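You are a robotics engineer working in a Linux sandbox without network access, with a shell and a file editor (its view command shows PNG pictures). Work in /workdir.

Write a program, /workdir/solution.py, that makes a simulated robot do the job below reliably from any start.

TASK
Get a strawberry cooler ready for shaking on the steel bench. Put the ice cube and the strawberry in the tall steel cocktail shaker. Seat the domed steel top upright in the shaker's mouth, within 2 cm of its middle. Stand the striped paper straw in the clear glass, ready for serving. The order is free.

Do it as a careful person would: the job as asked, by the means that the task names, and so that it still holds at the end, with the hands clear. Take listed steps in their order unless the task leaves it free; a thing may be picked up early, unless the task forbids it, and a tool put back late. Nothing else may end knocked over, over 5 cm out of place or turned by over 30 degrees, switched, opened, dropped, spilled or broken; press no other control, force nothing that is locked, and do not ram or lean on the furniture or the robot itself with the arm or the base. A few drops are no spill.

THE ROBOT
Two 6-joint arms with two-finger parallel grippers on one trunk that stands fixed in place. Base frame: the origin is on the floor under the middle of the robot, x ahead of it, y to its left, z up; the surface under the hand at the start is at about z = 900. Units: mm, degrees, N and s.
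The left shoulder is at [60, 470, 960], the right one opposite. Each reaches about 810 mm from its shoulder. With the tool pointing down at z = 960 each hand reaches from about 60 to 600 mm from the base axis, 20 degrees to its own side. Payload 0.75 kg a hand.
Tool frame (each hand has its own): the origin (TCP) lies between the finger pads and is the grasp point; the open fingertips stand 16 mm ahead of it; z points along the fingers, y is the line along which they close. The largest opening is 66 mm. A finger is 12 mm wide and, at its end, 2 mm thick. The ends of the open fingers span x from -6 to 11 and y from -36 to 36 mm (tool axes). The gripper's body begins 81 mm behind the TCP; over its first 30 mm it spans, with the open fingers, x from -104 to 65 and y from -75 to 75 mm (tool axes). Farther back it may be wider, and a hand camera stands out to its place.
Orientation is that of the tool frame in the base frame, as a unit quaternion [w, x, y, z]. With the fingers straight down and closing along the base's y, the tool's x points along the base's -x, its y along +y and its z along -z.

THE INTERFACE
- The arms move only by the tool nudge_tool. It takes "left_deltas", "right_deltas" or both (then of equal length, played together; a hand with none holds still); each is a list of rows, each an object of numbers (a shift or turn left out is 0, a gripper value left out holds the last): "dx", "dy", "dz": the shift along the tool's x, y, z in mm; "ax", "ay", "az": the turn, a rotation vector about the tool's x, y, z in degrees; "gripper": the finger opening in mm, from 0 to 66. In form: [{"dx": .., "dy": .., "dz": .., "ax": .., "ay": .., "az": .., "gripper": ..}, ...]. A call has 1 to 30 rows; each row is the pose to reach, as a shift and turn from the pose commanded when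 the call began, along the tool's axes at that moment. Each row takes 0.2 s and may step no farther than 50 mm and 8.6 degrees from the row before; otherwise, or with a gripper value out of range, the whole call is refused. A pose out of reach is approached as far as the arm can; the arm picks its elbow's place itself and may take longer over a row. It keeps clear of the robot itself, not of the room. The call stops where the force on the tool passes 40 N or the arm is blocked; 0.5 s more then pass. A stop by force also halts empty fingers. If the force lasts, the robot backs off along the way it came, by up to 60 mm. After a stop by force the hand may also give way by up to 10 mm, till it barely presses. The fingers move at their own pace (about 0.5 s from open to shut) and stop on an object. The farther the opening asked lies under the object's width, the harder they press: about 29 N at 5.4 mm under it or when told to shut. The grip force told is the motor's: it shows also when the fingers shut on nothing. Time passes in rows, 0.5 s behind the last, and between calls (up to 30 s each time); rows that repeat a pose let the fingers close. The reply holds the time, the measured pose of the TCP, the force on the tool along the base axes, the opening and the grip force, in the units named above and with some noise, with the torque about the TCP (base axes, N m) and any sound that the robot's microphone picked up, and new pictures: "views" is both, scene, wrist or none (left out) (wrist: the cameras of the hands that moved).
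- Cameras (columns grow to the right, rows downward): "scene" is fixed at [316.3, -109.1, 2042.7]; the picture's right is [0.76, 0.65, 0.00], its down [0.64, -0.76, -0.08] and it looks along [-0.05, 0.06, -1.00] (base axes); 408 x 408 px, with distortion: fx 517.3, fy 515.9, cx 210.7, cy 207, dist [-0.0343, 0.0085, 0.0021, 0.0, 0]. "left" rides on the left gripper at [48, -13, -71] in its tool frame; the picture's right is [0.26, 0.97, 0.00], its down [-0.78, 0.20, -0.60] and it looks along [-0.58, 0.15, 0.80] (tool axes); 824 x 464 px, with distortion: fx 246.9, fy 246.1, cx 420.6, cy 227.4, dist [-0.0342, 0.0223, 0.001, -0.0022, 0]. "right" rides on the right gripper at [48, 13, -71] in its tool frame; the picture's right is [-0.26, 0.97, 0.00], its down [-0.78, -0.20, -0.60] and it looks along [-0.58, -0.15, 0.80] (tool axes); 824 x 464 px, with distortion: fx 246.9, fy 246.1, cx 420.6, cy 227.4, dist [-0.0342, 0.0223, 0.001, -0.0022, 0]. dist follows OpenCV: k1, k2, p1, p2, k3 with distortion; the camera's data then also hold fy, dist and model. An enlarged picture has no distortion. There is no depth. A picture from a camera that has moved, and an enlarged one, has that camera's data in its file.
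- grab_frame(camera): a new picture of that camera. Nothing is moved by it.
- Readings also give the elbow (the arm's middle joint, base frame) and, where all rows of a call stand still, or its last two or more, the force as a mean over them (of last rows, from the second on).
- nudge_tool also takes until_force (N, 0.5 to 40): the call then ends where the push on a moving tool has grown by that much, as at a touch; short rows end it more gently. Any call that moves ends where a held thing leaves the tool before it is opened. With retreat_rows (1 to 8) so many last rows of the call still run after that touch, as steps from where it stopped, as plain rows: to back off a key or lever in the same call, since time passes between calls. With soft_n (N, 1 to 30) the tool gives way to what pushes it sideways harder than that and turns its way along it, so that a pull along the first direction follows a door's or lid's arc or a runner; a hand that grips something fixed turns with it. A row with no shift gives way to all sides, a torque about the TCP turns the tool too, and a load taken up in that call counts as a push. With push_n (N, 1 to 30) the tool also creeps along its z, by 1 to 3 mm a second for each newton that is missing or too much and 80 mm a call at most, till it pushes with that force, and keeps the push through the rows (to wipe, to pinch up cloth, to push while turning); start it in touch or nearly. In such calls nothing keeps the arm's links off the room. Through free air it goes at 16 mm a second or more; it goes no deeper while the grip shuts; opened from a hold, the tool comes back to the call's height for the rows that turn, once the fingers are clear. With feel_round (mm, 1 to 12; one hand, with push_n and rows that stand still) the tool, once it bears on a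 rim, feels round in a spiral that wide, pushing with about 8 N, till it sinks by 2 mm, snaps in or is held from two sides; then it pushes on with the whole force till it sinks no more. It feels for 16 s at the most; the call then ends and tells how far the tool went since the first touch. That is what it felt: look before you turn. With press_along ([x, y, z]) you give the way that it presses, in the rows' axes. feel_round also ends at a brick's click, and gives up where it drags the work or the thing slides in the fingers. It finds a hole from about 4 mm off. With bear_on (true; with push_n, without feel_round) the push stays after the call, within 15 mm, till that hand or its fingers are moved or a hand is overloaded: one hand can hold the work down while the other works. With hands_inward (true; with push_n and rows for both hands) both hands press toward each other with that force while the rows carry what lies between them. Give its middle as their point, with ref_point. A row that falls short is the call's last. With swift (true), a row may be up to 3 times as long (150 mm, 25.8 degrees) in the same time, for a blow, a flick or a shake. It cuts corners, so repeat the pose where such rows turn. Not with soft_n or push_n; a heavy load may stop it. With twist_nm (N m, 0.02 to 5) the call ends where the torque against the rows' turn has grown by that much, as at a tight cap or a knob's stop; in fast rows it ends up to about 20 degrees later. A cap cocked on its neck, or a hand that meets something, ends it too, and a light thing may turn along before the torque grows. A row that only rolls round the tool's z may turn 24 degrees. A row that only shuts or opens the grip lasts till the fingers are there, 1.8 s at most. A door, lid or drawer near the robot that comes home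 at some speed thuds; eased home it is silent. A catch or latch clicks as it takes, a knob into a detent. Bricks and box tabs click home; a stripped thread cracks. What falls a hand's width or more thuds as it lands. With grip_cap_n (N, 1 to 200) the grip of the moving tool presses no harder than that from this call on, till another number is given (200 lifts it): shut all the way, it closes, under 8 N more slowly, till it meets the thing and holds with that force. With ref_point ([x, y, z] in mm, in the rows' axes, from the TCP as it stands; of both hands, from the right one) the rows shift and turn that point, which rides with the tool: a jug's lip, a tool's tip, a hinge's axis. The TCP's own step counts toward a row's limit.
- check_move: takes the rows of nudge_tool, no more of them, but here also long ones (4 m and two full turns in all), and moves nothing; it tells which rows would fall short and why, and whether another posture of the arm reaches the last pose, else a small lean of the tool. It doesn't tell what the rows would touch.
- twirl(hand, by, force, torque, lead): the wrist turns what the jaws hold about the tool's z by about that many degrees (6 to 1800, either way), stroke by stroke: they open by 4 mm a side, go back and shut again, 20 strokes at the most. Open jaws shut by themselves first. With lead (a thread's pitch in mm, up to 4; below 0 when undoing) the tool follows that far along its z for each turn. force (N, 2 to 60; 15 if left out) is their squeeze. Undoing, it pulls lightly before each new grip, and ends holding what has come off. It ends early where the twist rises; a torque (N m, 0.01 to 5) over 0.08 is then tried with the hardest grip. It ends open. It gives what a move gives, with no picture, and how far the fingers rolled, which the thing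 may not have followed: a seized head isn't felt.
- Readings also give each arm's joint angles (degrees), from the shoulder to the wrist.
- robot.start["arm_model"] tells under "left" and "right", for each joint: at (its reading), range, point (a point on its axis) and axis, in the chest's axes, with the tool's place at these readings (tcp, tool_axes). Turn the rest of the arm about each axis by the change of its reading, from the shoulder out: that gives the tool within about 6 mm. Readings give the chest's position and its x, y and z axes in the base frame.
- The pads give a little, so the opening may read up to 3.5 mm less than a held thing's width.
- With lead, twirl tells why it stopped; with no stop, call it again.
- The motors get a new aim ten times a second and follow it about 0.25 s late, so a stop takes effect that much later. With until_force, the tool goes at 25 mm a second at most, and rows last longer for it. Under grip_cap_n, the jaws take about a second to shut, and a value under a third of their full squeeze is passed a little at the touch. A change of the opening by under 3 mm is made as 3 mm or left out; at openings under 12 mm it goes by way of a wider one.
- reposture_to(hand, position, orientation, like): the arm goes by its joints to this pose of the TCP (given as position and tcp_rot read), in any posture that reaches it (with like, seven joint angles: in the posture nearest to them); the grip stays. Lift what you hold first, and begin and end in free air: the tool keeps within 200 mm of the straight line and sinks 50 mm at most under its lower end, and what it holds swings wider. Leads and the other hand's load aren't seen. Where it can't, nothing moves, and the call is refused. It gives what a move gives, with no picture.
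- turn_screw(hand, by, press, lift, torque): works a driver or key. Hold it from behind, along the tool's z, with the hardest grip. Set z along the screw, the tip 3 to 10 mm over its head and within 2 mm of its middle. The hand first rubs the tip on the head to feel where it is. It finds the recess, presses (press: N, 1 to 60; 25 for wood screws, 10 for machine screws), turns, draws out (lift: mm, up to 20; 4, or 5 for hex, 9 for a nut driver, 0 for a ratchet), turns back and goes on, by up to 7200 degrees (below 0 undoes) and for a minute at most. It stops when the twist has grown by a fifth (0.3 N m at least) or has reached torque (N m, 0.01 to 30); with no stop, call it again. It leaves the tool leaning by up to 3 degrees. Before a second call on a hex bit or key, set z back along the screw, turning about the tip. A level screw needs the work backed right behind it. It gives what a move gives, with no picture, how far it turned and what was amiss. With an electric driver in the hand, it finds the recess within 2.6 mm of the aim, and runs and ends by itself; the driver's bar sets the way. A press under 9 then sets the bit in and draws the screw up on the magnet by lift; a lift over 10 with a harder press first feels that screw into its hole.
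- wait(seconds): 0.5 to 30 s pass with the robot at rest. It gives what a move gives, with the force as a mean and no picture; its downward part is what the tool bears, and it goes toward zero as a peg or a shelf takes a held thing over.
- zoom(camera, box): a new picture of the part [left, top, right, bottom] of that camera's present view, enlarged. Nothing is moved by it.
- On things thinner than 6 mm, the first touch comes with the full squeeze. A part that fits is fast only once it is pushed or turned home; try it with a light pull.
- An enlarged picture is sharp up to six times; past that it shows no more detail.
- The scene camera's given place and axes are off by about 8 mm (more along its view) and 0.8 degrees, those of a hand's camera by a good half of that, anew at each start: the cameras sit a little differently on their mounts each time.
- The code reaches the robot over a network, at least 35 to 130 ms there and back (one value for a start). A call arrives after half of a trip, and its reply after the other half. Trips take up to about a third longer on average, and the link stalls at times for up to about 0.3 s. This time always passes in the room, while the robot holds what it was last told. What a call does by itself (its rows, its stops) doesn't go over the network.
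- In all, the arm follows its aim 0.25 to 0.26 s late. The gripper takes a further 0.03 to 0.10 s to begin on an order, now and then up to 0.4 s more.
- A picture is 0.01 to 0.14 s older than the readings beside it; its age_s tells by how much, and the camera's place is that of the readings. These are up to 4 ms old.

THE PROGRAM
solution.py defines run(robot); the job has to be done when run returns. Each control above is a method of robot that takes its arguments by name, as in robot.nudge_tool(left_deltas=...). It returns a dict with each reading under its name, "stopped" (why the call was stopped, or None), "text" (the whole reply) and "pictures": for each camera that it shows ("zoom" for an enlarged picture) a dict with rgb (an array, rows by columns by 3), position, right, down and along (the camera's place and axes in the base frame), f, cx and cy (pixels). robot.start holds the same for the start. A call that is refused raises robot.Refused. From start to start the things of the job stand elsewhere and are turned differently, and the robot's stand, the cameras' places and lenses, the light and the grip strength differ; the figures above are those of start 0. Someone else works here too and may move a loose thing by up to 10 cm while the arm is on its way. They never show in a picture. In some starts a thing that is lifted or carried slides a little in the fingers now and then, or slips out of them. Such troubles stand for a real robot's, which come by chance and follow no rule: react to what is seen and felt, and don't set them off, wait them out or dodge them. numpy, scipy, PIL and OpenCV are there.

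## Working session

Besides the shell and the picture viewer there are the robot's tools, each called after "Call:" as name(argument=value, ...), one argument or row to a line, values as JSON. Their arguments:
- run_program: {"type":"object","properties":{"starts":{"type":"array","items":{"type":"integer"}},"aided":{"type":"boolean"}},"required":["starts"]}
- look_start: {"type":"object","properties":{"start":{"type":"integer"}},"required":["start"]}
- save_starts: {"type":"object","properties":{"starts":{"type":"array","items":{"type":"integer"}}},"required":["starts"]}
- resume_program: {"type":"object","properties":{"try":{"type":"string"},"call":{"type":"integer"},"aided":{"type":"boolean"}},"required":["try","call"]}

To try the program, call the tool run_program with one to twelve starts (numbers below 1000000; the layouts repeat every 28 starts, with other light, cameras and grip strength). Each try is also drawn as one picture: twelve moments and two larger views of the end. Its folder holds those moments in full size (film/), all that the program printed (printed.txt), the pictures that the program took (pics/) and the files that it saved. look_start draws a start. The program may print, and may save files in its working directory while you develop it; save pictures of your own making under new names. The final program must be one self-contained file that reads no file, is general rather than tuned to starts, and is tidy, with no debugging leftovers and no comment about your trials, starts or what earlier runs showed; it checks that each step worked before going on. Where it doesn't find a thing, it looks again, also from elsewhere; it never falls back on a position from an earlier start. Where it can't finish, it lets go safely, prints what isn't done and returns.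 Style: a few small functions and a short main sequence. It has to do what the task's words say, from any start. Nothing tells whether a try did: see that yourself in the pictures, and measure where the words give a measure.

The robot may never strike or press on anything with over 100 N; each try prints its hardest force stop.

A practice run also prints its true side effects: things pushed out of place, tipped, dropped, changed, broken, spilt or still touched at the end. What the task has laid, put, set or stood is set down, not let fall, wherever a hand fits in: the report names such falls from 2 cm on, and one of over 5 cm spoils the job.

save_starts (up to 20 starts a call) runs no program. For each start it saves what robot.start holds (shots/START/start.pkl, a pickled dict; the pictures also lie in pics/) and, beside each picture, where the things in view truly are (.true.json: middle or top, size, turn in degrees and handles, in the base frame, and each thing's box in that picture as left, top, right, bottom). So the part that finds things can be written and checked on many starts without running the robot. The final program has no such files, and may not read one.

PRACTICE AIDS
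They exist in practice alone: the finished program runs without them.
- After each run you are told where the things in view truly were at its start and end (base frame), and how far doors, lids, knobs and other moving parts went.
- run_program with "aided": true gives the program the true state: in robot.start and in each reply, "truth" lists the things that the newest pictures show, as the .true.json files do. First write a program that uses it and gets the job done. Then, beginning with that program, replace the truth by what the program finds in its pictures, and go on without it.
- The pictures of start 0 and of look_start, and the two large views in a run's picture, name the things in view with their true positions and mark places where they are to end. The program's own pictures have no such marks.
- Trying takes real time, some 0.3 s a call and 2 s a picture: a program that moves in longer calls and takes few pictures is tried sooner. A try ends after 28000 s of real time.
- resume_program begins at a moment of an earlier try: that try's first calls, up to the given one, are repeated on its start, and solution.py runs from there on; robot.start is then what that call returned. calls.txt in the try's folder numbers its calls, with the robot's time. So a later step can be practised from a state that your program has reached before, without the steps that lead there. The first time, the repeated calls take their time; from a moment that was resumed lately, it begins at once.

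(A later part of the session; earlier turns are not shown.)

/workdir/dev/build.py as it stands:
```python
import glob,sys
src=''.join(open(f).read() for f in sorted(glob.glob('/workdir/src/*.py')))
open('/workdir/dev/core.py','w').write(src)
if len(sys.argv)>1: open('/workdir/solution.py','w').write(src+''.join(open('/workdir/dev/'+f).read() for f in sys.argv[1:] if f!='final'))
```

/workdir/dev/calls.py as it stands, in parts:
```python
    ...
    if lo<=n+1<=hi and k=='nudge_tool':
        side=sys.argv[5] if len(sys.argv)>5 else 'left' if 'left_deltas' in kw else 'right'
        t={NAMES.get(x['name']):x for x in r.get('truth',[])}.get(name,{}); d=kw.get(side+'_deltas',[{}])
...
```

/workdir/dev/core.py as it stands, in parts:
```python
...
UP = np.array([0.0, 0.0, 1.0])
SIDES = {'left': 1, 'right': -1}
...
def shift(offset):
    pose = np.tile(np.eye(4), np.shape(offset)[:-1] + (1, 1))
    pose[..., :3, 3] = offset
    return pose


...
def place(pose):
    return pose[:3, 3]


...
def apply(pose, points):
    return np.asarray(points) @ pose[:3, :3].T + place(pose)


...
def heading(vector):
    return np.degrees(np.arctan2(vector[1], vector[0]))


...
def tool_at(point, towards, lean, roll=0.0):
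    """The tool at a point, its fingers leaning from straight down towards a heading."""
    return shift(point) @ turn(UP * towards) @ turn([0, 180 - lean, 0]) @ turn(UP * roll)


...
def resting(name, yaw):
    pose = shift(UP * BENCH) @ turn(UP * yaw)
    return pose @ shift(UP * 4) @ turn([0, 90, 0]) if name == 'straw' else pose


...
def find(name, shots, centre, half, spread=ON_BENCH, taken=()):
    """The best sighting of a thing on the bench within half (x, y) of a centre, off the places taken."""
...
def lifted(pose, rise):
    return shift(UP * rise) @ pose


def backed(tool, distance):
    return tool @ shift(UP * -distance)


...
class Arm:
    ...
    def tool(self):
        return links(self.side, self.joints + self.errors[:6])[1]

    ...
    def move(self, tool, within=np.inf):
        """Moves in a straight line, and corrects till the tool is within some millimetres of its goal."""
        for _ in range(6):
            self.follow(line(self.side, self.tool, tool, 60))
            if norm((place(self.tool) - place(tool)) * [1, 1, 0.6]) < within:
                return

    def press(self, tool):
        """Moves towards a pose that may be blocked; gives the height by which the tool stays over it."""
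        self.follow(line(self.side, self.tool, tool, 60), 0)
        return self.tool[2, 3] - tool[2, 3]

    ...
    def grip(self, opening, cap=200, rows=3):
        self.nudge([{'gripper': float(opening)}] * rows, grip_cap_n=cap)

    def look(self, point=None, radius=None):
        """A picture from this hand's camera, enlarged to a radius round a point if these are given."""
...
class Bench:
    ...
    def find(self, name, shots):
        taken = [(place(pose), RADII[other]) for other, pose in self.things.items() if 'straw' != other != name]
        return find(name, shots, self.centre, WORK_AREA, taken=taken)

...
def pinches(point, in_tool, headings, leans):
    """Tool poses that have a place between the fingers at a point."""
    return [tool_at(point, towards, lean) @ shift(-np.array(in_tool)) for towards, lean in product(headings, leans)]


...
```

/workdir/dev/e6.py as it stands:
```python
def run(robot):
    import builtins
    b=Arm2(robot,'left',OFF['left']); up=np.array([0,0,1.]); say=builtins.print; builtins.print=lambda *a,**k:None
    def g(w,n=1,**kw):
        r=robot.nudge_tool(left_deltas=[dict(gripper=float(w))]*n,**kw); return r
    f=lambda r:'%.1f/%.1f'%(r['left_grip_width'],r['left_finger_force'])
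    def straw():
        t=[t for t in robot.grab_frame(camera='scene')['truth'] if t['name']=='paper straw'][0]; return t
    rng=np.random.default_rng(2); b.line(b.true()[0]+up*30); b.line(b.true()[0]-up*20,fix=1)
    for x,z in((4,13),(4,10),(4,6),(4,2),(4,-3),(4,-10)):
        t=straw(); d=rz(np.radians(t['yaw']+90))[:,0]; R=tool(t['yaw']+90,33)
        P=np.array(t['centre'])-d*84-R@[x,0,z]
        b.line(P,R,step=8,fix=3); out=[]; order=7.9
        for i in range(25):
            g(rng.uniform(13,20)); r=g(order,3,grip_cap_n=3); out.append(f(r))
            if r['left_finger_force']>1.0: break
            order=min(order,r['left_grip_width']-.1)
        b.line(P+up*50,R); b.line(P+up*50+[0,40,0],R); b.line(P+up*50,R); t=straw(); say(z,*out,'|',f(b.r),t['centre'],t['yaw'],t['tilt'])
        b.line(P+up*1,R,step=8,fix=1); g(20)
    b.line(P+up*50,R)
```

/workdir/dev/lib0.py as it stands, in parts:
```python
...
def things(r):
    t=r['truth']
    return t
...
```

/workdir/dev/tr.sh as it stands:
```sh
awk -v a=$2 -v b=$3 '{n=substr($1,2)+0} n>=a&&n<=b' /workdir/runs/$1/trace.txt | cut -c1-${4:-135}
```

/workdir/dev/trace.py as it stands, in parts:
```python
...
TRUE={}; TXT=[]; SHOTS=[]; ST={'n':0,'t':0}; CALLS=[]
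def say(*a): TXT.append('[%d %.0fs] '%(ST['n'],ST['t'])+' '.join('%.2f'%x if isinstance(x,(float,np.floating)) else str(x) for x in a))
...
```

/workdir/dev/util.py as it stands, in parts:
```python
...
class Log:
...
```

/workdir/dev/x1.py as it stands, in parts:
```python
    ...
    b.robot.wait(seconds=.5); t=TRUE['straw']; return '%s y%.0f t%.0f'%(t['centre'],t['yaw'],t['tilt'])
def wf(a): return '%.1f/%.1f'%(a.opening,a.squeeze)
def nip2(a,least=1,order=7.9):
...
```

Call:
resume_program(
  try="026_start3",
  call=152,
  aided=true,
)

```text
start 3: the program ran to its end; ended at 352 s after 51 calls; force stops 0; side effects: straw broken; picture: runs/032_start3/film.png
truly, at the start (base frame, mm): ice cube middle [313.0, -134.0, 912.0], turned 75.0 degrees; cocktail shaker middle [428.0, -79.0, 971.0], turned -20.0 degrees; hulled strawberry middle [325.0, -76.0, 916.0], turned -155.0 degrees; shaker top middle [378.0, -226.0, 946.0], turned 39.0 degrees; paper straw middle [333.0, 35.0, 904.0], turned -88.0 degrees; water glass top [436.0, 111.0, 912.0], turned -107.0 degrees; probe thermometer middle [435.0, 433.0, 909.0], turned -88.0 degrees; microwave door middle [551.0, 353.0, 1051.0], turned to 0.0 degrees (shut 0.0, open 100.0); mini oven temperature dial middle [612.0, -503.0, 1093.0], turned to 0.0 degrees (shut 0.0, open 270.0); mini oven timer dial middle [612.0, -503.0, 994.0], turned to 0.0 degrees (shut 0.0, open 270.0); mini oven door middle [619.0, -283.0, 1044.0], turned to -0.0 degrees (shut 0.0, open 88.0); soup bowl middle [367.0, 831.0, 926.0], turned -87.0 degrees; microwave time dial middle [533.0, 107.0, 1057.0], turned to 0.0 degrees (shut 0.0, open 330.0); water glass middle [436.0, 111.0, 949.0], turned -107.0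 degrees
truly, at the end (base frame, mm): cocktail shaker middle [428.0, -78.0, 971.0], turned -20.0 degrees; shaker top middle [428.0, -78.0, 1078.0], turned 36.0 degrees; paper straw middle [333.0, 33.0, 904.0], turned -88.0 degrees; water glass top [436.0, 111.0, 912.0], turned -107.0 degrees; water glass middle [436.0, 111.0, 949.0], turned -107.0 degrees; microwave start button middle [543.0, 86.0, 950.0], slid to -0.0 (shut 0.0, open 2.0); microwave stop button middle [541.0, 130.0, 950.0], slid to -0.0 (shut 0.0, open 2.0); microwave time dial middle [533.0, 107.0, 1057.0], turned to 0.0 degrees (shut 0.0, open 330.0); mini oven temperature dial middle [612.0, -503.0, 1093.0], turned to 0.0 degrees (shut 0.0, open 270.0); mini oven door middle [619.0, -283.0, 1044.0], turned to -0.0 degrees (shut 0.0, open 88.0); mini oven timer dial middle [612.0, -503.0, 994.0], turned to 0.0 degrees (shut 0.0, open 270.0); probe thermometer middle [435.0, 433.0, 909.0], turned -88.0 degrees
truly, parts that move: microwave door turns from 0 (shut) to 100 (open) degrees: 0 at the start, 0 to 0 on the way, 0 at the end; mini oven temperature dial turns from 0 (shut) to 270 (open) degrees: 0 at the start, 0 to 0 on the way, 0 at the end; mini oven timer dial turns from 0 (shut) to 270 (open) degrees: 0 at the start, 0 to 0 on the way, 0 at the end; mini oven door turns from 0 (shut) to 88 (open) degrees: -0 at the start, -0 to -0 on the way, -0 at the end; microwave time dial turns from 0 (shut) to 330 (open) degrees: 0 at the start, 0 to 0 on the way, 0 at the end; microwave start button slides from 0 (shut) to 2 (open) mm: -0 at the start, -0 to -0 on the way, -0 at the end; microwave stop button slides from 0 (shut) to 2 (open) mm: -0 at the start, -0 to -0 on the way, -0 at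 the end
```

Call:
resume_program(
  try="026_start26",
  call=201,
  aided=true,
)

```text
start 26: the program ran to its end; ended at 474 s after 86 calls; force stops 0; side effects: straw broken; picture: runs/033_start26/film.png
truly, at the start (base frame, mm): ice cube middle [460.0, -53.0, 912.0], turned -117.0 degrees; cocktail shaker middle [542.0, -109.0, 971.0], turned -62.0 degrees; hulled strawberry middle [442.0, -104.0, 916.0], turned 28.0 degrees; shaker top middle [475.0, -297.0, 946.0], turned 142.0 degrees; paper straw middle [405.0, -10.0, 904.0], turned -96.0 degrees; water glass top [494.0, 72.0, 912.0], turned 77.0 degrees; mini oven temperature dial middle [609.0, -581.0, 1093.0], turned to 0.0 degrees (shut 0.0, open 270.0); probe thermometer middle [560.0, 371.0, 909.0], turned -96.0 degrees; mini oven timer dial middle [609.0, -581.0, 994.0], turned to 0.0 degrees (shut 0.0, open 270.0); mini oven door middle [646.0, -364.0, 1044.0], turned to -0.0 degrees (shut 0.0, open 88.0); microwave door middle [664.0, 276.0, 1051.0], turned to 0.0 degrees (shut 0.0, open 100.0)
truly, at the end (base frame, mm): cocktail shaker middle [543.0, -108.0, 971.0], turned -62.0 degrees; shaker top middle [543.0, -108.0, 1078.0], turned -180.0 degrees; paper straw middle [405.0, -11.0, 904.0], turned -96.0 degrees; water glass top [494.0, 72.0, 912.0], turned 77.0 degrees; water glass middle [494.0, 72.0, 949.0], turned 77.0 degrees; microwave start button middle [620.0, 12.0, 950.0], slid to -0.0 (shut 0.0, open 2.0); microwave stop button middle [624.0, 56.0, 950.0], slid to -0.0 (shut 0.0, open 2.0); microwave time dial middle [613.0, 35.0, 1057.0], turned to 0.0 degrees (shut 0.0, open 330.0); mini oven temperature dial middle [609.0, -581.0, 1093.0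], turned to 0.0 degrees (shut 0.0, open 270.0); mini oven door middle [646.0, -364.0, 1044.0], turned to -0.0 degrees (shut 0.0, open 88.0); probe thermometer middle [560.0, 371.0, 909.0], turned -96.0 degrees; mini oven timer dial middle [609.0, -581.0, 994.0], turned to 0.0 degrees (shut 0.0, open 270.0)
truly, parts that move: mini oven temperature dial turns from 0 (shut) to 270 (open) degrees: 0 at the start, 0 to 0 on the way, 0 at the end; mini oven timer dial turns from 0 (shut) to 270 (open) degrees: 0 at the start, 0 to 0 on the way, 0 at the end; mini oven door turns from 0 (shut) to 88 (open) degrees: -0 at the start, -0 to -0 on the way, -0 at the end; microwave door turns from 0 (shut) to 100 (open) degrees: 0 at the start, 0 to 0 on the way, 0 at the end; microwave start button slides from 0 (shut) to 2 (open) mm: -0 at the start, -0 to -0 on the way, -0 at the end; microwave stop button slides from 0 (shut) to 2 (open) mm: -0 at the start, -0 to -0 on the way, -0 at the end; microwave time dial turns from 0 (shut) to 330 (open) degrees: 0 at the start, 0 to 0 on the way, 0 at the end
```

```bash
cd /workdir && for r in 031_start11 032_start3 033_start26; do echo $r; grep -E "\] X|STOP|heard" runs/$r/trace.txt | cut -d']' -f2 | cut -c1-330; done
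```

```text
031_start11
 X 7.60 3 y-0.2 z9.3 10.9/0.0>7.3/3.6>7.3/4.3 11.2/0.1>7.3/3.7>7.3/3.1 10.4/0.2>7.0/7.0>8.1/0.2 11.2/0.1>7.3/3.4>7.3/3.4
 X 7.60 8 y1.0 z9.4 10.4/0.2>10.4/0.0>8.7/0.1 10.9/0.0>7.3/4.8>8.1/0.1 10.9/0.1>7.3/4.6>7.3/3.9 11.2/0.1>7.6/2.5>7.6/2.5
 X 7.60 200 y0.9 z9.9 10.4/0.0>8.4/0.0>8.4/0.1 11.2/0.2>7.6/2.6>7.6/1.9 10.6/0.2>8.4/0.2>8.4/0.1 10.4/0.1>7.6/1.6>7.6/2.0
 X 7.30 3 y0.2 z9.5 10.6/0.1>8.1/0.2>8.1/0.1 10.1/0.1>8.4/0.1>7.8/0.4 10.9/0.1>7.0/4.9>7.0/5.4 10.1/0.1>7.3/3.1>7.3/2.5
 X 7.30 8 y0.5 z9.6 10.4/0.1>8.7/0.1>8.7/0.1 10.9/0.0>7.0/4.5>7.0/3.8 10.1/0.2>13.2/0.0>9.0/0.1 10.9/0.1>7.3/3.4>7.3/4.2
 X 7.30 200 y0.7 z9.5 10.1/0.0>8.4/0.1>8.4/0.0 10.4/0.0>7.3/2.4>7.3/2.9 10.4/0.0>7.8/0.0>7.8/0.1 10.9/0.1>7.6/0.4>7.6/0.4
 X 7.00 3 y0.8 z9.7 10.6/0.1>7.0/5.0>7.0/4.7 10.1/0.0>7.3/0.0>6.2/0.5 10.1/0.0>7.0/0.0>7.0/0.0 10.1/0.1>7.3/0.0>7.3/0.1
 X 7.00 8 y0.9 z10.0 10.4/0.1>7.6/0.1>7.6/0.0 10.4/0.2>6.2/0.1>6.2/0.1 10.4/0.0>7.6/0.1>7.6/0.1 10.6/0.0>6.2/0.1>6.2/0.1
 X 7.00 200 y1.2 z10.0 10.4/0.1>7.8/0.0>7.8/0.0 9.5/0.2>7.3/0.0>7.3/0.1 10.4/0.0>6.7/0.0>6.7/0.1 10.6/0.0>7.3/0.0>7.3/0.0
032_start3
 X 7.60 y0.0 z7.5 12.0/0.0>8.0/0.1>8.0/0.1
 X 7.40 y0.2 z7.7 11.0/0.1>8.2/0.0>8.2/0.2
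 X 7.20 y0.4 z7.8 11.0/0.1>7.4/3.1>7.4/3.3
 X 7.00 y0.3 z7.7 11.5/0.0>7.4/0.0>7.4/0.1
 X 6.80 y0.3 z7.6 10.6/0.1>7.0/0.9>7.0/0.7
 X 6.60 y0.3 z7.6 11.0/0.0>6.7/2.5>6.7/2.7
 X 6.40 y0.3 z7.6 10.7/0.0>7.3/0.0>7.3/0.0
 X 6.20 y0.3 z7.6 10.3/0.0>6.7/3.5>6.7/3.1
 X 6.00 y0.4 z7.6 9.4/0.0>6.7/0.0>6.7/0.0
 X 5.80 y0.4 z7.6 9.4/0.1>6.1/0.0>4.7/25.5
033_start26
 X 7.60 y0.8 z10.7 12.0/0.0>8.1/0.0>8.1/0.0
 X 7.40 y0.9 z12.5 10.9/0.0>8.1/0.0>8.1/0.1
 X 7.20 y0.9 z12.5 10.9/0.0>7.3/0.1>7.3/0.0
 X 7.00 y0.9 z12.5 11.5/0.0>6.7/0.2>6.7/0.1
 X 6.80 y0.9 z12.6 10.9/0.1>7.3/0.1>7.3/0.0
 X 6.60 y0.9 z12.6 10.4/0.1>6.7/0.2>6.7/0.1
 X 6.40 y0.9 z12.6 10.6/0.1>7.3/0.0>7.3/0.0
 X 6.20 y0.9 z12.6 10.4/0.0>5.9/1.9>5.9/2.2
 X 6.00 y0.9 z12.6 10.1/0.2>6.2/0.2>6.2/1.5
 X 5.80 y0.9 z12.7 10.1/0.1>5.9/2.6>5.9/2.1
 X 5.60 y1.0 z12.7 10.1/0.0>5.9/0.0>5.9/0.0
 X 5.40 y1.0 z12.7 9.5/0.1>5.3/0.2>5.3/0.4
 X 5.20 y1.0 z12.7 8.4/0.0>5.0/2.0>5.0/2.2
 X 5.00 y1.0 z12.7 8.1/0.0>5.0/2.1>5.0/3.0
 X 4.80 y1.0 z12.7 8.1/0.1>5.6/0.1>5.6/0.1
 X 4.60 y1.0 z12.8 9.0/0.0>5.0/3.1>5.0/3.4
 X 4.40 y1.0 z12.8 7.8/0.0>4.5/2.1>4.5/2.1
 X 4.20 y1.0 z12.8 9.0/0.1>4.5/1.2>4.5/1.8
```

```bash
cd /workdir && cat > dev/t.py <<'E'
from util import *
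for s in (1,3,7,11,26):
    L=Log('026_start%d'%s); out=[]; on=False
    for i,(k,kw,r) in enumerate(L.calls):
        g=kw.get('left_deltas',[{}])[0].get('gripper')
        if g and 7<g<8: on=True
        if on and 'left_grip_width' in r: out.append(('\n  %d[%.1f]'%(i+1,g) if g and g<9 else '[%.0f]'%g if g else 'L' if 'left_deltas' in kw else 'r')+'%.1f/%.1f'%(r['left_grip_width'],r['left_finger_force']))
    print(s,' '.join(out).replace('\n','')[:1500])
E
python3 dev/t.py
```

```text
1   333[7.9]8.0/0.1 [13]12.9/0.1   335[7.9]8.4/0.1 [18]18.2/0.1   337[7.9]7.6/3.5 L7.6/3.3 L7.6/3.0 L7.6/2.9 r7.6/3.1 r7.6/3.1 r7.6/3.2
3   154[7.9]8.0/0.1 [13]13.0/0.1   156[7.9]7.9/0.1 [18]17.9/0.1   158[7.8]8.2/0.1 [23]23.2/0.1   160[7.8]7.9/0.1 [15]14.9/0.0   162[7.8]7.7/0.5 [20]19.7/0.0   164[7.6]7.6/2.0 L7.6/1.7 L7.6/1.8 L7.6/2.4 r7.6/1.8 r7.6/2.7 r7.6/2.0
7   167[7.9]8.2/0.1 [13]13.3/0.1   169[7.9]7.8/0.1 [18]17.9/0.0   171[7.7]7.8/0.2 [23]23.0/0.0   173[7.7]8.6/0.0 [15]14.4/0.0   175[7.7]7.8/0.1 [20]19.9/0.0   177[7.7]7.8/1.1 L7.8/0.4 [28]27.7/0.1 L27.7/0.1 [66]65.5/0.1 L65.5/0.1 r65.5/0.1 r65.5/0.0 r65.5/0.0 L65.5/0.0 [30]29.6/0.0 L29.6/0.1 L29.6/0.0 L29.6/0.0 L29.6/0.1   198[7.9]8.2/0.1 [13]13.3/0.1   200[7.9]8.6/0.0 [18]17.6/0.1   202[7.9]7.4/1.4 L7.4/1.3 L7.4/1.4 L7.4/2.1 r7.4/1.5 r7.4/1.8 r7.4/1.7
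11   144[7.9]7.8/0.0 [13]12.9/0.1   146[7.7]7.8/0.0 [18]17.9/0.0   148[7.7]8.1/0.1 [23]23.0/0.1   150[7.7]7.6/1.0 [15]14.6/0.0   152[7.5]7.6/0.7 [20]19.6/0.1   154[7.5]8.4/0.0 [25]25.2/0.1   156[7.5]8.4/0.2 [17]16.5/0.1   158[7.5]7.8/0.0 [22]21.8/0.1   160[7.5]7.8/0.0 [14]13.7/0.0   162[7.5]8.1/0.0 [19]19.0/0.0   164[7.5]8.1/0.2 [24]24.1/0.0   166[7.5]7.6/0.1 [16]15.7/0.1   168[7.5]7.6/0.1 [21]21.6/0.0   170[7.5]7.0/0.1 [13]12.9/0.0   172[7.5]7.8/0.2 [18]17.9/0.1   174[7.5]6.7/0.6 [23]22.7/0.1   176[7.5]7.6/0.1 [15]14.6/0.0   178[7.5]7.0/0.1 [20]20.2/0.1   180[7.5]8.1/0.0 [25]24.9/0.0   182[7.5]8.1/0.0 [17]17.1/0.1   184[7.5]7.8/0.0 [22]21.8/0.1   186[7.5]7.6/0.0 [14]13.7/0.0   188[7.5]7.3/0.2 [19]19.3/0.0   190[7.5]8.4/0.0 [24]24.4/0.0   192[7.5]7.0/0.1 [16]16.0/0.0   194[7.5]8.1/0.0 [21]21.0/0.1   196[7.5]6.7/1.3 L6.4/1.4 L6.2/0.1 L6.2/0.0 r6.2/0.0 r6.2/0.0 r6.2/0.1 [26]26.3/0.1 L26.3/0.1 [66]66.1/0.2 L66.1/0.1 L66.1/0.1 r66.1/0.1 r66.1/0.0 r66.1/0.1 r66.1/0.1 r66.1/0.1 r66.1/0.1 r66.1/0.1 r66.1/0.1 r66.1/0.0 r66.1/0.1 L66.1/0.0 L66.1/0.0 L66.1/0.1 L66.1/0.0 L66.1/0.1 L66.1/0.1 L66.1/0.1 L66.1/0.1 L66.1/0.1 L66.1/0.0
26   203[7.9]8.4/0.0 [13]13.4/0.1   205[7.9]8.7/0.1 [18]17.9/0.0   207[7.9]7.8/0.6 [23]23.0/0.1   209[7.7]7.3/5.0 L7.3/4.1 L7.3/4.1 L7.3/4.2 r7.3/4.2 r7.3/4.1 r7.3/4.1
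```

```bash
cd /workdir && sh dev/tr.sh 033_start26 0 14 | head -14; cat > dev/t.py <<'E'
from util import *
L=Log('033_start26')
for k,kw,r in L.calls[2:24]:
    if 'left_position' in r: print(k[:5],len(kw.get('left_deltas',[])),np.array(list(kw.get('left_deltas',[{}])[-1].values())),r['left_position'],r['left_joint angles'],r['left_ft_force'],[t['foot_top_z'] for t in r['truth'] if 'straw'==t['name'][-5:]])
E
python3 dev/t.py
```

```text
[3 373s] grip left 30 -> 30.00 0.10
[5 375s] move left [302.  -2. 925.] h-6 l33 off [ 0.4  0.3 -0.2] [2.5, -7.2, -5.2]
[12 384s] move left [311.  -3. 913.] h-6 l33 off [-0.6 -0.7  2.3] [2.2, -6.5, -5.3]
[13 385s] grip left 16.60 -> 17.10 0.00
[14 386s] grip left 11.60 -> 12.00 0.00
nudge 1 [30.] [311.9, -13.0, 914.2] [73.2, 30.4, 0.0, 81.2, -37.3, 56.7, 80.9] [0.3, -4.3, 6.1] [[900.0, 908.0]]
nudge 5 [-13.5  -4.9 -38.9   1.9  -1.   -2.2] [301.6, -12.5, 928.0] [74.3, 28.8, 0.0, 81.0, -36.6, 58.8, 81.4] [2.5, -7.2, -5.2] [[900.0, 908.0]]
nudge 5 [10.8  3.1 35.  -1.5  0.7  1.7] [310.4, -14.4, 915.5] [73.4, 30.4, 0.0, 81.1, -37.5, 56.7, 81.5] [-3.7, 5.7, 3.6] [[900.0, 908.0]]
nudge 4 [ 2.9 -1.4 -2.1 -0.2  0.2  0.4] [310.3, -13.8, 913.3] [73.3, 30.6, 0.0, 81.0, -37.1, 56.8, 81.1] [-2.5, 14.5, -0.3] [[900.0, 908.0]]
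nudge 4 [-14.1  -1.5 -20.3   1.7  -1.   -1.4] [308.9, -14.1, 917.8] [73.5, 30.2, 0.0, 80.7, -37.0, 57.5, 81.2] [1.9, -3.3, -7.0] [[900.0, 908.0]]
nudge 5 [17.7  9.2 24.7 -2.6  1.6  1.1] [309.9, -11.3, 913.2] [73.2, 30.3, 0.0, 81.3, -36.7, 57.1, 81.1] [0.0, -4.8, 6.2] [[900.0, 908.0]]
nudge 4 [-3.8 -6.4 -6.   0.8 -0.6 -0.4] [309.2, -12.5, 912.4] [73.4, 30.6, 0.0, 81.1, -36.9, 57.2, 81.4] [-4.4, 18.7, -1.5] [[900.0, 908.0]]
nudge 4 [-14.1  -2.3 -18.8   1.9  -1.2  -0.7] [308.9, -14.6, 917.9] [73.5, 30.4, 0.0, 80.5, -37.0, 57.6, 81.0] [2.2, -6.5, -5.3] [[900.0, 908.0]]
nudge 1 [16.6] [308.9, -14.6, 918.3] [73.5, 30.3, 0.0, 80.5, -37.0, 57.6, 80.8] [1.3, -5.1, -6.4] [[900.0, 908.0]]
nudge 2 [11.6] [309.4, -14.6, 919.4] [73.5, 30.2, 0.0, 80.5, -37.1, 57.6, 81.2] [3.5, -10.4, -4.6] [[900.0, 908.0]]
nudge 1 [7.6] [309.2, -14.7, 919.4] [73.6, 30.2, 0.0, 80.5, -37.1, 57.6, 81.2] [2.0, -9.1, -3.4] [[899.0, 909.0]]
wait 0 [] [309.2, -14.7, 919.4] [73.6, 30.2, 0.0, 80.5, -37.1, 57.6, 81.2] [2.5, -9.5, -4.9] [[899.0, 909.0]]
nudge 1 [16.4] [309.2, -14.7, 919.4] [73.6, 30.2, 0.0, 80.5, -37.1, 57.6, 81.2] [1.9, -8.8, -4.5] [[899.0, 909.0]]
nudge 2 [11.4] [309.2, -14.7, 919.4] [73.6, 30.2, 0.0, 80.5, -37.1, 57.6, 81.2] [3.3, -8.3, -4.2] [[899.0, 909.0]]
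nudge 1 [7.4] [309.2, -14.7, 919.4] [73.6, 30.2, 0.0, 80.5, -37.1, 57.6, 81.2] [1.9, -9.4, -3.5] [[899.0, 909.0]]
wait 0 [] [309.2, -14.7, 919.4] [73.6, 30.2, 0.0, 80.5, -37.1, 57.6, 81.2] [1.5, -9.4, -4.6] [[899.0, 909.0]]
nudge 1 [16.2] [309.2, -14.7, 919.4] [73.6, 30.2, 0.0, 80.5, -37.1, 57.6, 81.2] [2.2, -9.7, -4.4] [[899.0, 909.0]]
nudge 2 [11.2] [309.2, -14.7, 919.4] [73.6, 30.2, 0.0, 80.5, -37.1, 57.6, 81.2] [2.3, -8.9, -3.4] [[899.0, 909.0]]
nudge 1 [7.2] [309.2, -14.7, 919.4] [73.6, 30.2, 0.0, 80.5, -37.1, 57.6, 81.2] [1.5, -8.3, -4.2] [[899.0, 909.0]]
wait 0 [] [309.2, -14.7, 919.4] [73.6, 30.2, 0.0, 80.5, -37.1, 57.6, 81.2] [2.5, -9.7, -4.7] [[899.0, 909.0]]
```

```bash
cd /workdir && cat >> dev/x1.py <<'E'
def nip3(b,a,order=7.6):
    for i in range(6):
        a.grip(17+i,3,1); a.grip(11.1,3,2)
        if 10.8<a.opening<11.5: break
    a.grip(order,3,3); return wf(a)+'*'*i
def touch(b,a,spot,lean,roll=0):
    t=tool_at(spot,-30,lean,roll); a.move(lifted(t,90)); a.move(lifted(t,25)); out=[]
    for h in (18,14,10,6): out.append(round(a.press(lifted(t,h))+h,1))
    say('X touch',lean,*out,CALLS[-1][2]['left_ft_force']); a.move(lifted(t,90))
def M(b):
    a=b.arms[1]; a.move(lifted(a.tool,70)); a.grip(16,3)
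    spot=apply(b.frame,[-45,25,0])
    for lean in (0,33,-20): touch(b,a,spot,lean)
    for lean in (0,33,45):
        p=b.things['straw']; a.move(backed(pinches(apply(p,UP*-86),(4,0,13),[heading(p[:,2])],[lean])[0],60))
        a.grip(30,3,1); p=b.things['straw']=find('straw',[a.look()],place(p),(30,30)).pose
        p=shift(place(p)*[1,1,0])@resting('straw',heading(p[:,2])); out=[]
        for h in (35,22,*np.arange(17,2,-1.75)):
            a.move(tool_at(apply(p,UP*(-86-11*np.sin(np.radians(lean))))+UP*h,heading(p[:,2]),lean))
            if h<20: s=nip3(b,a); out.append('[%.1f] %s %d'%(a.tool[2,3]-904,s,TRUE['straw']['foot_top_z'][0]-900))
        say('X',lean,*out); a.grip(30,3)
    a.move(lifted(a.tool,40))
E
python3 dev/exp.py x1.py 026_start3:152:M 026_start26:201:M 026_start11:142:M
```

```text
(no output)
```

Call:
resume_program(
  try="026_start11",
  call=142,
  aided=true,
)

```text
start 11: the program ran to its end; ended at 325 s after 23 calls; force stops 1, the hardest at 40 N; side effects: water glass is still touched; picture: runs/034_start11/film.png
truly, at the start (base frame, mm): ice cube middle [404.0, 15.0, 912.0], turned 17.0 degrees; cocktail shaker middle [505.0, 1.0, 971.0], turned -5.0 degrees; hulled strawberry middle [453.0, -103.0, 916.0], turned -151.0 degrees; shaker top middle [405.0, -211.0, 946.0], turned 130.0 degrees; paper straw middle [349.0, 60.0, 904.0], turned -84.0 degrees; water glass top [371.0, 129.0, 912.0], turned 89.0 degrees; probe thermometer middle [419.0, 465.0, 909.0], turned -84.0 degrees; microwave door middle [541.0, 394.0, 1051.0], turned to 0.0 degrees (shut 0.0, open 100.0); mini oven temperature dial middle [670.0, -455.0, 1093.0], turned to 0.0 degrees (shut 0.0, open 270.0); mini oven timer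 dial middle [670.0, -455.0, 994.0], turned to 0.0 degrees (shut 0.0, open 270.0); water glass middle [371.0, 129.0, 949.0], turned 89.0 degrees; microwave time dial middle [542.0, 148.0, 1057.0], turned to 0.0 degrees (shut 0.0, open 330.0); microwave stop button middle [549.0, 171.0, 950.0], slid to -0.0 (shut 0.0, open 2.0); mini oven door middle [660.0, -234.0, 1044.0], turned to -0.0 degrees (shut 0.0, open 88.0)
truly, at the end (base frame, mm): cocktail shaker middle [506.0, 4.0, 971.0], turned -4.0 degrees; shaker top middle [506.0, 4.0, 1079.0], turned 119.0 degrees; paper straw middle [349.0, 60.0, 904.0], turned -84.0 degrees; water glass top [371.0, 129.0, 912.0], turned 89.0 degrees; water glass middle [371.0, 129.0, 949.0], turned 89.0 degrees; microwave start button middle [554.0, 127.0, 950.0], slid to -0.0 (shut 0.0, open 2.0); microwave stop button middle [549.0, 171.0, 950.0], slid to -0.0 (shut 0.0, open 2.0); microwave time dial middle [542.0, 148.0, 1057.0], turned to 0.0 degrees (shut 0.0, open 330.0); probe thermometer middle [419.0, 465.0, 909.0], turned -84.0 degrees; microwave door middle [541.0, 394.0, 1051.0], turned to 0.0 degrees (shut 0.0, open 100.0); mini oven temperature dial middle [670.0, -455.0, 1093.0], turned to 0.0 degrees (shut 0.0, open 270.0)
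truly, parts that move: microwave door turns from 0 (shut) to 100 (open) degrees: 0 at the start, 0 to 0 on the way, 0 at the end; mini oven temperature dial turns from 0 (shut) to 270 (open) degrees: 0 at the start, 0 to 0 on the way, 0 at the end; mini oven timer dial turns from 0 (shut) to 270 (open) degrees: 0 at the start, 0 to 0 on the way, 0 at the end; microwave time dial turns from 0 (shut) to 330 (open) degrees: 0 at the start, 0 to 0 on the way, 0 at the end; microwave stop button slides from 0 (shut) to 2 (open) mm: -0 at the start, -0 to -0 on the way, -0 at the end; mini oven door turns from 0 (shut) to 88 (open) degrees: -0 at the start, -0 to -0 on the way, -0 at the end; microwave start button slides from 0 (shut) to 2 (open) mm: -0 at the start, -0 to -0 on the way, -0 at the end
', 'ax', 'ay', 'az'),
    ~~~~~~~~~~^^^^^^^^^^^^^^^^^^^^^^^^^^^^^^^^^^^^^^^^^^^^^^^^
                         pose_to_step(frame @ links(self.side, aim)[1]).tolist())) for aim in rows])
                         ^^^^^^^^^^^^^^^^^^^^^^^^^^^^^^^^^^^^^^^^^^^^^^^^^^^^^^^^^^^^^^^^^^^^^^^^^^^
  File "solution.py", line 527, in nudge
    raise Trouble(f'the {self.side} arm stopped: {reply["stopped"]}')
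<run_path>.Trouble: the left arm stopped: stopped in row 4 (left hand): the force on the tool passed its limit at 40 N (the readings are from after the stop); the commanded pose is now the measured one
```

Call:
resume_program(
  try="026_start3",
  call=152,
  aided=true,
)

```text
start 3: the program ran to its end; ended at 660 s after 284 calls; force stops 0; side effects: none; picture: runs/035_start3/film.png
truly, at the start (base frame, mm): ice cube middle [313.0, -134.0, 912.0], turned 75.0 degrees; cocktail shaker middle [428.0, -79.0, 971.0], turned -20.0 degrees; hulled strawberry middle [325.0, -76.0, 916.0], turned -155.0 degrees; shaker top middle [378.0, -226.0, 946.0], turned 39.0 degrees; paper straw middle [333.0, 35.0, 904.0], turned -88.0 degrees; water glass top [436.0, 111.0, 912.0], turned -107.0 degrees; probe thermometer middle [435.0, 433.0, 909.0], turned -88.0 degrees; microwave door middle [551.0, 353.0, 1051.0], turned to 0.0 degrees (shut 0.0, open 100.0); mini oven temperature dial middle [612.0, -503.0, 1093.0], turned to 0.0 degrees (shut 0.0, open 270.0); mini oven timer dial middle [612.0, -503.0, 994.0], turned to 0.0 degrees (shut 0.0, open 270.0); mini oven door middle [619.0, -283.0, 1044.0], turned to -0.0 degrees (shut 0.0, open 88.0); soup bowl middle [367.0, 831.0, 926.0], turned -87.0 degrees; microwave time dial middle [533.0, 107.0, 1057.0], turned to 0.0 degrees (shut 0.0, open 330.0); water glass middle [436.0, 111.0, 949.0], turned -107.0 degrees
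truly, at the end (base frame, mm): cocktail shaker middle [428.0, -78.0, 971.0], turned -20.0 degrees; shaker top middle [428.0, -78.0, 1078.0], turned 36.0 degrees; paper straw middle [336.0, 30.0, 904.0], turned -90.0 degrees; water glass top [436.0, 111.0, 912.0], turned -107.0 degrees; water glass middle [436.0, 111.0, 949.0], turned -107.0 degrees; microwave start button middle [543.0, 86.0, 950.0], slid to -0.0 (shut 0.0, open 2.0); microwave stop button middle [541.0, 130.0, 950.0], slid to -0.0 (shut 0.0, open 2.0); microwave time dial middle [533.0, 107.0, 1057.0], turned to 0.0 degrees (shut 0.0, open 330.0); mini oven temperature dial middle [612.0, -503.0, 1093.0], turned to 0.0 degrees (shut 0.0, open 270.0); mini oven door middle [619.0, -283.0, 1044.0], turned to -0.0 degrees (shut 0.0, open 88.0); mini oven timer dial middle [612.0, -503.0, 994.0], turned to 0.0 degrees (shut 0.0, open 270.0); probe thermometer middle [435.0, 433.0, 909.0], turned -88.0 degrees
truly, parts that move: microwave door turns from 0 (shut) to 100 (open) degrees: 0 at the start, 0 to 0 on the way, 0 at the end; mini oven temperature dial turns from 0 (shut) to 270 (open) degrees: 0 at the start, 0 to 0 on the way, 0 at the end; mini oven timer dial turns from 0 (shut) to 270 (open) degrees: 0 at the start, 0 to 0 on the way, 0 at the end; mini oven door turns from 0 (shut) to 88 (open) degrees: -0 at the start, -0 to -0 on the way, -0 at the end; microwave time dial turns from 0 (shut) to 330 (open) degrees: 0 at the start, 0 to 0 on the way, 0 at the end; microwave start button slides from 0 (shut) to 2 (open) mm: -0 at the start, -0 to -0 on the way, -0 at the end; microwave stop button slides from 0 (shut) to 2 (open) mm: -0 at the start, -0 to -0 on the way, -0 at the end
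```

Call:
resume_program(
  try="026_start26",
  call=201,
  aided=true,
)

```text
start 26: the program ran to its end; ended at 401 s after 18 calls; force stops 0; side effects: none; picture: runs/036_start26/film.png
truly, at the start (base frame, mm): ice cube middle [460.0, -53.0, 912.0], turned -117.0 degrees; cocktail shaker middle [542.0, -109.0, 971.0], turned -62.0 degrees; hulled strawberry middle [442.0, -104.0, 916.0], turned 28.0 degrees; shaker top middle [475.0, -297.0, 946.0], turned 142.0 degrees; paper straw middle [405.0, -10.0, 904.0], turned -96.0 degrees; water glass top [494.0, 72.0, 912.0], turned 77.0 degrees; mini oven temperature dial middle [609.0, -581.0, 1093.0], turned to 0.0 degrees (shut 0.0, open 270.0); probe thermometer middle [560.0, 371.0, 909.0], turned -96.0 degrees; mini oven timer dial middle [609.0, -581.0, 994.0], turned to 0.0 degrees (shut 0.0, open 270.0); mini oven door middle [646.0, -364.0, 1044.0], turned to -0.0 degrees (shut 0.0, open 88.0); microwave door middle [664.0, 276.0, 1051.0], turned to 0.0 degrees (shut 0.0, open 100.0)
truly, at the end (base frame, mm): cocktail shaker middle [543.0, -108.0, 971.0], turned -62.0 degrees; shaker top middle [543.0, -108.0, 1078.0], turned -180.0 degrees; paper straw middle [405.0, -10.0, 904.0], turned -96.0 degrees; water glass top [494.0, 72.0, 912.0], turned 77.0 degrees; water glass middle [494.0, 72.0, 949.0], turned 77.0 degrees; microwave time dial middle [613.0, 35.0, 1057.0], turned to 0.0 degrees (shut 0.0, open 330.0); microwave start button middle [620.0, 12.0, 950.0], slid to -0.0 (shut 0.0, open 2.0); microwave stop button middle [624.0, 56.0, 950.0], slid to -0.0 (shut 0.0, open 2.0); probe thermometer middle [560.0, 371.0, 909.0], turned -96.0 degrees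; microwave door middle [664.0, 276.0, 1051.0], turned to 0.0 degrees (shut 0.0, open 100.0); mini oven temperature dial middle [609.0, -581.0, 1093.0], turned to 0.0 degrees (shut 0.0, open 270.0); mini oven door middle [646.0, -364.0, 1044.0], turned to -0.0 degrees (shut 0.0, open 88.0); mini oven timer dial middle [609.0, -581.0, 994.0], turned to 0.0 degrees (shut 0.0, open 270.0)
truly, parts that move: mini oven temperature dial turns from 0 (shut) to 270 (open) degrees: 0 at the start, 0 to 0 on the way, 0 at the end; mini oven timer dial turns from 0 (shut) to 270 (open) degrees: 0 at the start, 0 to 0 on the way, 0 at the end; mini oven door turns from 0 (shut) to 88 (open) degrees: -0 at the start, -0 to -0 on the way, -0 at the end; microwave door turns from 0 (shut) to 100 (open) degrees: 0 at the start, 0 to 0 on the way, 0 at the end; microwave start button slides from 0 (shut) to 2 (open) mm: -0 at the start, -0 to -0 on the way, -0 at the end; microwave stop button slides from 0 (shut) to 2 (open) mm: -0 at the start, -0 to -0 on the way, -0 at the end; microwave time dial turns from 0 (shut) to 330 (open) degrees: 0 at the start, 0 to 0 on the way, 0 at the end
ot,lean)
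                            ~~~~~^^^^^^^^^^^^^^^
  File "solution.py", line 1129, in touch
    t=tool_at(spot,-30,lean,roll); a.move(lifted(t,90)); a.move(lifted(t,25)); out=[]
                                   ~~~~~~^^^^^^^^^^^^^^
  File "solution.py", line 1182, in g
    r=f(*a,**k); after(r,*a,**k); return r
  File "solution.py", line 560, in move
    self.follow(line(self.side, self.tool, tool, 60))
    ~~~~~~~~~~~^^^^^^^^^^^^^^^^^^^^^^^^^^^^^^^^^^^^^^
  File "solution.py", line 545, in follow
    raise Trouble('a pose is out of reach')
<run_path>.Trouble: a pose is out of reach
```

```bash
cd /workdir && for r in $(ls runs | tail -3); do echo $r; grep -E "\] X|STOP|heard|Error" runs/$r/trace.txt | cut -d']' -f2- | cut -c1-330; done
```

```text
034_start11
 X touch 0 24.60 24.50 24.80 24.90 [3.6, -10.2, 29.7]
 X touch 33 19.20 19.10 19.10 19.00 [-5.1, 2.7, 22.7]
 STOP stopped in row 4 (left hand): the force on the tool passed its limit at 40 N (the readings are from after the stop); the commanded pose is now the measured one
035_start3
 X touch 0 18.60 16.10 15.90 16.00 [-1.0, -0.5, 21.5]
 X touch 33 18.40 18.20 18.40 18.20 [-6.3, 4.3, 22.4]
 X touch -20 17.40 16.40 16.40 16.40 [8.7, -12.6, 21.7]
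 X 0 [16.1] 7.4/2.5**** 0 [14.3] 7.6/2.6***** -1 [12.4] 7.3/4.9*** -1 [11.6] 7.4/2.6* -1 [6.5] 7.4/3.9*** -1 [9.1] 7.6/2.2* -1 [5.4] 8.0/0.0***** -1 [5.0] 7.3/2.0 -1 [2.3] 6.4/0.0* -1
 X 33 [16.3] 7.6/2.4 -1 [16.9] 7.4/3.3 -1 [11.8] 8.3/0.0***** -1 [11.8] 7.7/0.9***** -1 [9.6] 7.4/4.7*** -1 [8.0] 7.6/2.8*** -1 [6.3] 7.4/4.0*** -1 [4.9] 7.6/2.1* -1 [2.7] 7.3/1.2** -1
 X 45 [15.2] 7.6/2.4* -1 [17.9] 7.3/3.5 -1 [10.7] 7.4/2.7* -1 [12.2] 7.4/4.0**** -1 [10.4] 7.9/0.2***** -1 [6.4] 7.4/3.2 -1 [7.0] 7.8/1.2***** -1 [3.8] 7.7/1.9***** -1 [3.4] 7.4/2.6 -1
036_start26
 X touch 0 18.40 16.70 15.30 15.30 [8.6, -11.8, 20.1]
 X touch 33 18.40 18.00 17.80 17.70 [-4.3, -0.4, 20.6]
```

```bash
cd /workdir && cat > dev/t.py <<'E'
from util import *
import collections
rows=[]
for d in sorted(glob.glob('/workdir/runs/0[23]*')):
    try: L=Log(d)
    except Exception: continue
    prev=None
    for k,kw,r in L.calls:
        if 'left_grip_width' not in r: continue
        g=kw.get('left_deltas',[{}])[0].get('gripper')
        if g and kw.get('grip_cap_n')==3 and prev: rows.append((d[-12:],len(kw['left_deltas']),prev[0],prev[1]['left_grip_width'],g,r['left_grip_width'],r['left_finger_force'],round(r['time']-prev[1]['time'],1)))
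        prev=(g,r)
for r in sorted([r for r in rows if '035' in r[0] and r[4]<8],key=lambda r:r[3]): print(r[3],'%.1f/%.1f %.1fs;'%r[5:],end=' ')
print()
for r in sorted([r for r in rows if '035' in r[0] and 11<r[4]<12],key=lambda r:r[3]): print(r[3],'%.1f %.1fs;'%(r[5],r[7]),end=' ')
print()
for r in sorted([r for r in rows if r[1]==1 and 7.5<r[4]<8.1],key=lambda r:r[3]): print(r[3],r[4],'%.1f/%.1f %.1fs;'%r[5:],end=' ')
E
python3 dev/t.py
```

```text
9.4 8.0/0.0 1.9s; 10.6 8.3/0.0 1.7s; 10.9 7.3/4.9 1.2s; 11.0 7.4/3.9 1.2s; 11.0 7.4/4.7 1.2s; 11.0 7.4/4.0 1.2s; 11.0 7.3/3.5 1.2s; 11.0 7.4/4.0 1.2s; 11.2 6.4/0.0 1.1s; 11.2 7.4/3.3 1.2s; 11.3 7.6/2.6 1.2s; 11.3 7.4/2.6 1.2s; 11.3 7.4/2.7 1.2s; 11.3 7.4/3.2 1.2s; 11.3 7.4/2.6 1.2s; 11.4 7.4/2.5 1.2s; 11.4 7.6/2.2 1.1s; 11.4 7.3/2.0 1.2s; 11.4 7.6/2.4 1.1s; 11.4 7.6/2.8 1.2s; 11.4 7.6/2.1 1.2s; 11.4 7.3/1.2 1.2s; 11.4 7.6/2.4 1.2s; 11.6 7.7/1.9 1.3s; 11.8 7.7/0.9 1.2s; 11.9 7.9/0.2 6.0s; 12.1 7.8/1.2 1.4s; 
16.6 10.6 1.2s; 16.6 10.6 1.2s; 16.6 10.6 1.2s; 16.6 11.2 1.7s; 16.6 10.6 1.1s; 16.6 9.5 1.8s; 16.6 11.0 1.8s; 16.7 11.3 1.7s; 16.8 10.1 1.7s; 16.8 11.6 1.7s; 16.9 11.3 1.2s; 17.0 11.4 1.2s; 17.2 10.2 1.2s; 17.3 10.3 1.2s; 17.3 11.8 1.2s; 17.3 11.8 1.2s; 17.3 10.4 1.2s; 17.3 10.3 1.1s; 17.4 10.4 1.2s; 17.4 11.4 1.2s; 17.4 10.4 1.2s; 17.4 10.4 1.2s; 17.5 10.6 1.2s; 17.5 10.6 1.1s; 17.5 10.6 1.1s; 17.5 10.6 1.2s; 17.5 10.6 1.2s; 17.5 10.6 1.2s; 17.6 10.6 1.2s; 17.6 10.6 1.2s; 17.6 10.6 1.2s; 17.6 10.6 1.2s; 17.6 11.6 1.0s; 17.6 10.6 1.3s; 17.8 10.7 1.2s; 17.8 10.7 1.0s; 18.1 11.8 1.9s; 18.2 11.3 1.2s; 18.2 11.2 1.2s; 18.2 11.3 1.2s; 18.4 13.6 1.4s; 18.4 11.4 1.2s; 18.4 11.4 1.2s; 18.4 11.4 1.2s; 18.4 11.5 1.1s; 18.5 11.5 1.2s; 18.5 11.5 1.2s; 18.5 12.4 2.0s; 18.5 11.5 1.2s; 18.5 11.5 1.2s; 18.5 11.5 1.2s; 18.6 11.6 1.2s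; 18.6 11.6 1.2s; 18.6 11.6 1.2s; 18.6 11.6 1.1s; 18.6 11.6 1.2s; 18.6 11.6 1.1s; 18.7 11.8 1.2s; 18.7 9.8 1.9s; 18.7 11.8 1.2s; 19.3 11.4 1.9s; 19.4 9.1 1.9s; 19.4 12.5 1.9s; 19.4 15.1 2.1s; 19.4 12.4 1.9s; 19.4 12.5 1.9s; 19.6 9.4 1.5s; 19.6 10.9 1.9s; 19.6 11.0 2.0s; 19.6 10.6 2.0s; 19.6 11.0 1.9s; 19.6 10.6 1.2s; 19.7 10.7 1.4s; 19.7 11.4 1.9s; 19.9 11.0 1.2s; 20.4 10.4 1.4s; 20.5 10.6 1.4s; 20.6 10.6 1.4s; 20.6 10.7 1.4s; 20.6 10.6 1.4s; 20.9 11.4 2.0s; 21.1 12.2 1.9s; 21.1 11.0 1.4s; 21.1 12.0 2.1s; 21.4 12.1 1.9s; 21.5 11.5 1.4s; 21.6 9.4 1.4s; 21.6 11.6 1.4s; 21.7 11.8 1.4s; 22.1 11.9 2.2s; 22.1 12.1 2.1s; 22.2 11.3 2.1s; 22.6 10.6 1.4s; 
10.4 7.6 7.0/7.0 0.9s; 10.9 7.6 7.3/3.6 1.2s; 11.2 7.6 7.3/3.7 0.8s; 11.2 7.6 7.3/3.4 1.2s; 11.6 8.0 7.6/1.8 1.3s; 12.2 8.0 8.1/0.1 1.0s; 12.9 7.9 7.6/0.0 1.2s; 13.4 7.9 9.0/0.1 1.0s; 13.7 7.9 6.2/9.2 1.0s; 13.7 7.9 9.5/0.0 1.0s; 13.7 7.9 8.4/0.1 1.5s; 13.7 7.9 8.4/0.0 1.5s; 13.8 8.0 11.9/0.1 1.2s; 14.0 7.9 6.6/7.9 1.0s; 14.0 7.9 7.0/9.4 1.0s; 14.0 7.9 6.4/7.6 1.0s; 14.0 7.9 6.4/7.9 1.0s; 14.0 7.9 7.0/0.2 0.9s; 14.0 7.9 8.4/0.1 1.5s; 14.0 8.0 6.8/9.2 1.0s; 14.3 7.9 6.7/7.5 1.0s; 14.3 8.0 7.0/7.8 1.0s; 14.6 7.9 6.7/4.1 1.0s; 14.6 7.9 6.7/3.9 1.0s; 15.1 7.9 8.7/0.1 1.5s; 15.1 8.0 8.6/0.9 1.3s; 16.2 7.9 8.4/0.0 1.2s; 17.4 7.9 7.0/0.1 1.7s; 17.4 7.9 7.0/0.1 1.1s; 17.6 8.0 7.6/1.5 1.2s; 17.9 7.9 7.6/0.2 1.7s; 18.1 8.0 7.3/3.5 1.3s; 18.2 7.9 7.3/3.6 1.1s; 18.5 7.9 8.7/0.1 1.4s; 18.5 7.9 7.0/0.7 1.2s; 19.3 7.9 8.7/0.0 1.4s; 19.6 7.9 9.2/0.1 1.4s; 19.7 8.0 7.0/6.9 1.2s; 21.3 7.9 6.7/0.1 1.5s; 22.1 7.9 8.1/0.0 1.6s; 22.7 7.9 7.0/2.4 1.3s; 22.7 7.9 9.0/0.0 1.5s; 22.7 8.0 9.2/0.0 1.6s; 23.0 7.9 8.7/0.0 2.1s; 23.0 7.9 8.7/0.0 2.1s; 23.8 7.9 7.3/0.1 2.0s; 25.2 7.9 8.4/0.0 2.1s; 
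```

```bash
cd /workdir
cat > dev/t.py <<'E'
from util import *
bins=[20,35,40,45,50,55,60,70,80,100,180]
print(bins)
for d in sorted(glob.glob('/workdir/runs/02[456]*'))+['/workdir/runs/030_start23']:
    L=Log(d)
    for h in SIDES:
        x=np.array([(r[h+'_joint angles'][3],norm(r[h+'_ft_force']),r[h+'_joint angles'][5]) for k,kw,r in L.calls if h+'_deltas' in kw]).reshape(-1,3)
        if len(x): print(d[-11:],h[0],*['%3.0f'%x[(x[:,0]>=a)&(x[:,0]<b),1].max(initial=0) for a,b in zip(bins,bins[1:])])
E
python3 dev/t.py; grep -n "STOP" -B2 -A1 runs/026_start23/trace.txt | cut -c1-230 | head -30
```

```text
[20, 35, 40, 45, 50, 55, 60, 70, 80, 100, 180]
/024_start0 l   0  33  32   0  29  30  22  23  19  16
/024_start0 r   0   0  30  30  27  28  27  20  18  15
/025_start1 l   0  31  29   0  27  27  26  21  17  16
/025_start1 r   0   0   0   0   0  24   8  22  17  15
/025_start2 l   0  30  28   0  22  26  21  23  19  17
/025_start2 r   0  28  32  32  29  26  25  20  16  14
025_start23 l   0  33  38  11  18  29  24  25  21  17
025_start23 r   0  31  32  28   0   0  23  17  17  16
/025_start7 l   0  35  35   0  31   0  29  26  20   0
/025_start7 r   0  30  28  29  25  28  24  22  17  15
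/026_start1 l   0  32  30   0  27  25  25  20  18  16
/026_start1 r   0   0   0  31   0  26  26  26  17  16
026_start11 l   0  32  31   0   0   0  22  23  21  16
026_start11 r   0  28  28  24  25  29  28  21  18  15
026_start23 l  38  37  33  37   0  28  30  21  40  17
026_start23 r   0  31  27  28  32   0  23   0  18  14
026_start26 l   0  33  33   0  29   0  28  24  22  17
026_start26 r   0   0  32   0  30  32  29  23  18  17
/026_start3 l   0  29  28   0   0   0  23  18  19  15
/026_start3 r   0   0   0  28  27  27  26  25  17  15
/026_start7 l   0  34  29   0   0  29  24  22  19   0
/026_start7 r   0  29  28  28  30  30  28  21  17  15
030_start23 l  35  35  38  36  34  32   0   0   0   0
60-[94 212s] move left [ 587.  -12. 1114.] h-40 l60 off [1.  0.1 0.1] [-25.4, 25.5, -13.5]
61-[95 214s] grip left 66 -> 65.90 0.10
62:[96 215s] STOP stopped in row 5 (left hand): the force on the tool passed its limit at 40 N (the readings are from after the stop); the commanded pose is now the measured one
63-[96 215s] TROUBLE the left arm stopped: stopped in row 5 (left hand): the force on the tool passed its limit at 40 N (the readings are from after the stop); the commanded pose is now the measured one
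64:[97 217s] STOP stopped in row 5 (left hand): the force on the tool passed its limit at 40 N (the readings are from after the stop); the commanded pose is now the measured one
65-[97 217s] TROUBLE the left arm stopped: stopped in row 5 (left hand): the force on the tool passed its limit at 40 N (the readings are from after the stop); the commanded pose is now the measured one
66:[98 219s] STOP stopped in row 5 (left hand): the force on the tool passed its limit at 40 N (the readings are from after the stop); the commanded pose is now the measured one
67-[98 219s] TROUBLE the left arm stopped: stopped in row 5 (left hand): the force on the tool passed its limit at 40 N (the readings are from after the stop); the commanded pose is now the measured one
68:[99 220s] STOP stopped in row 5 (left hand): the force on the tool passed its limit at 40 N (the readings are from after the stop); the commanded pose is now the measured one
69-[99 220s] TROUBLE the left arm stopped: stopped in row 5 (left hand): the force on the tool passed its limit at 40 N (the readings are from after the stop); the commanded pose is now the measured one
```

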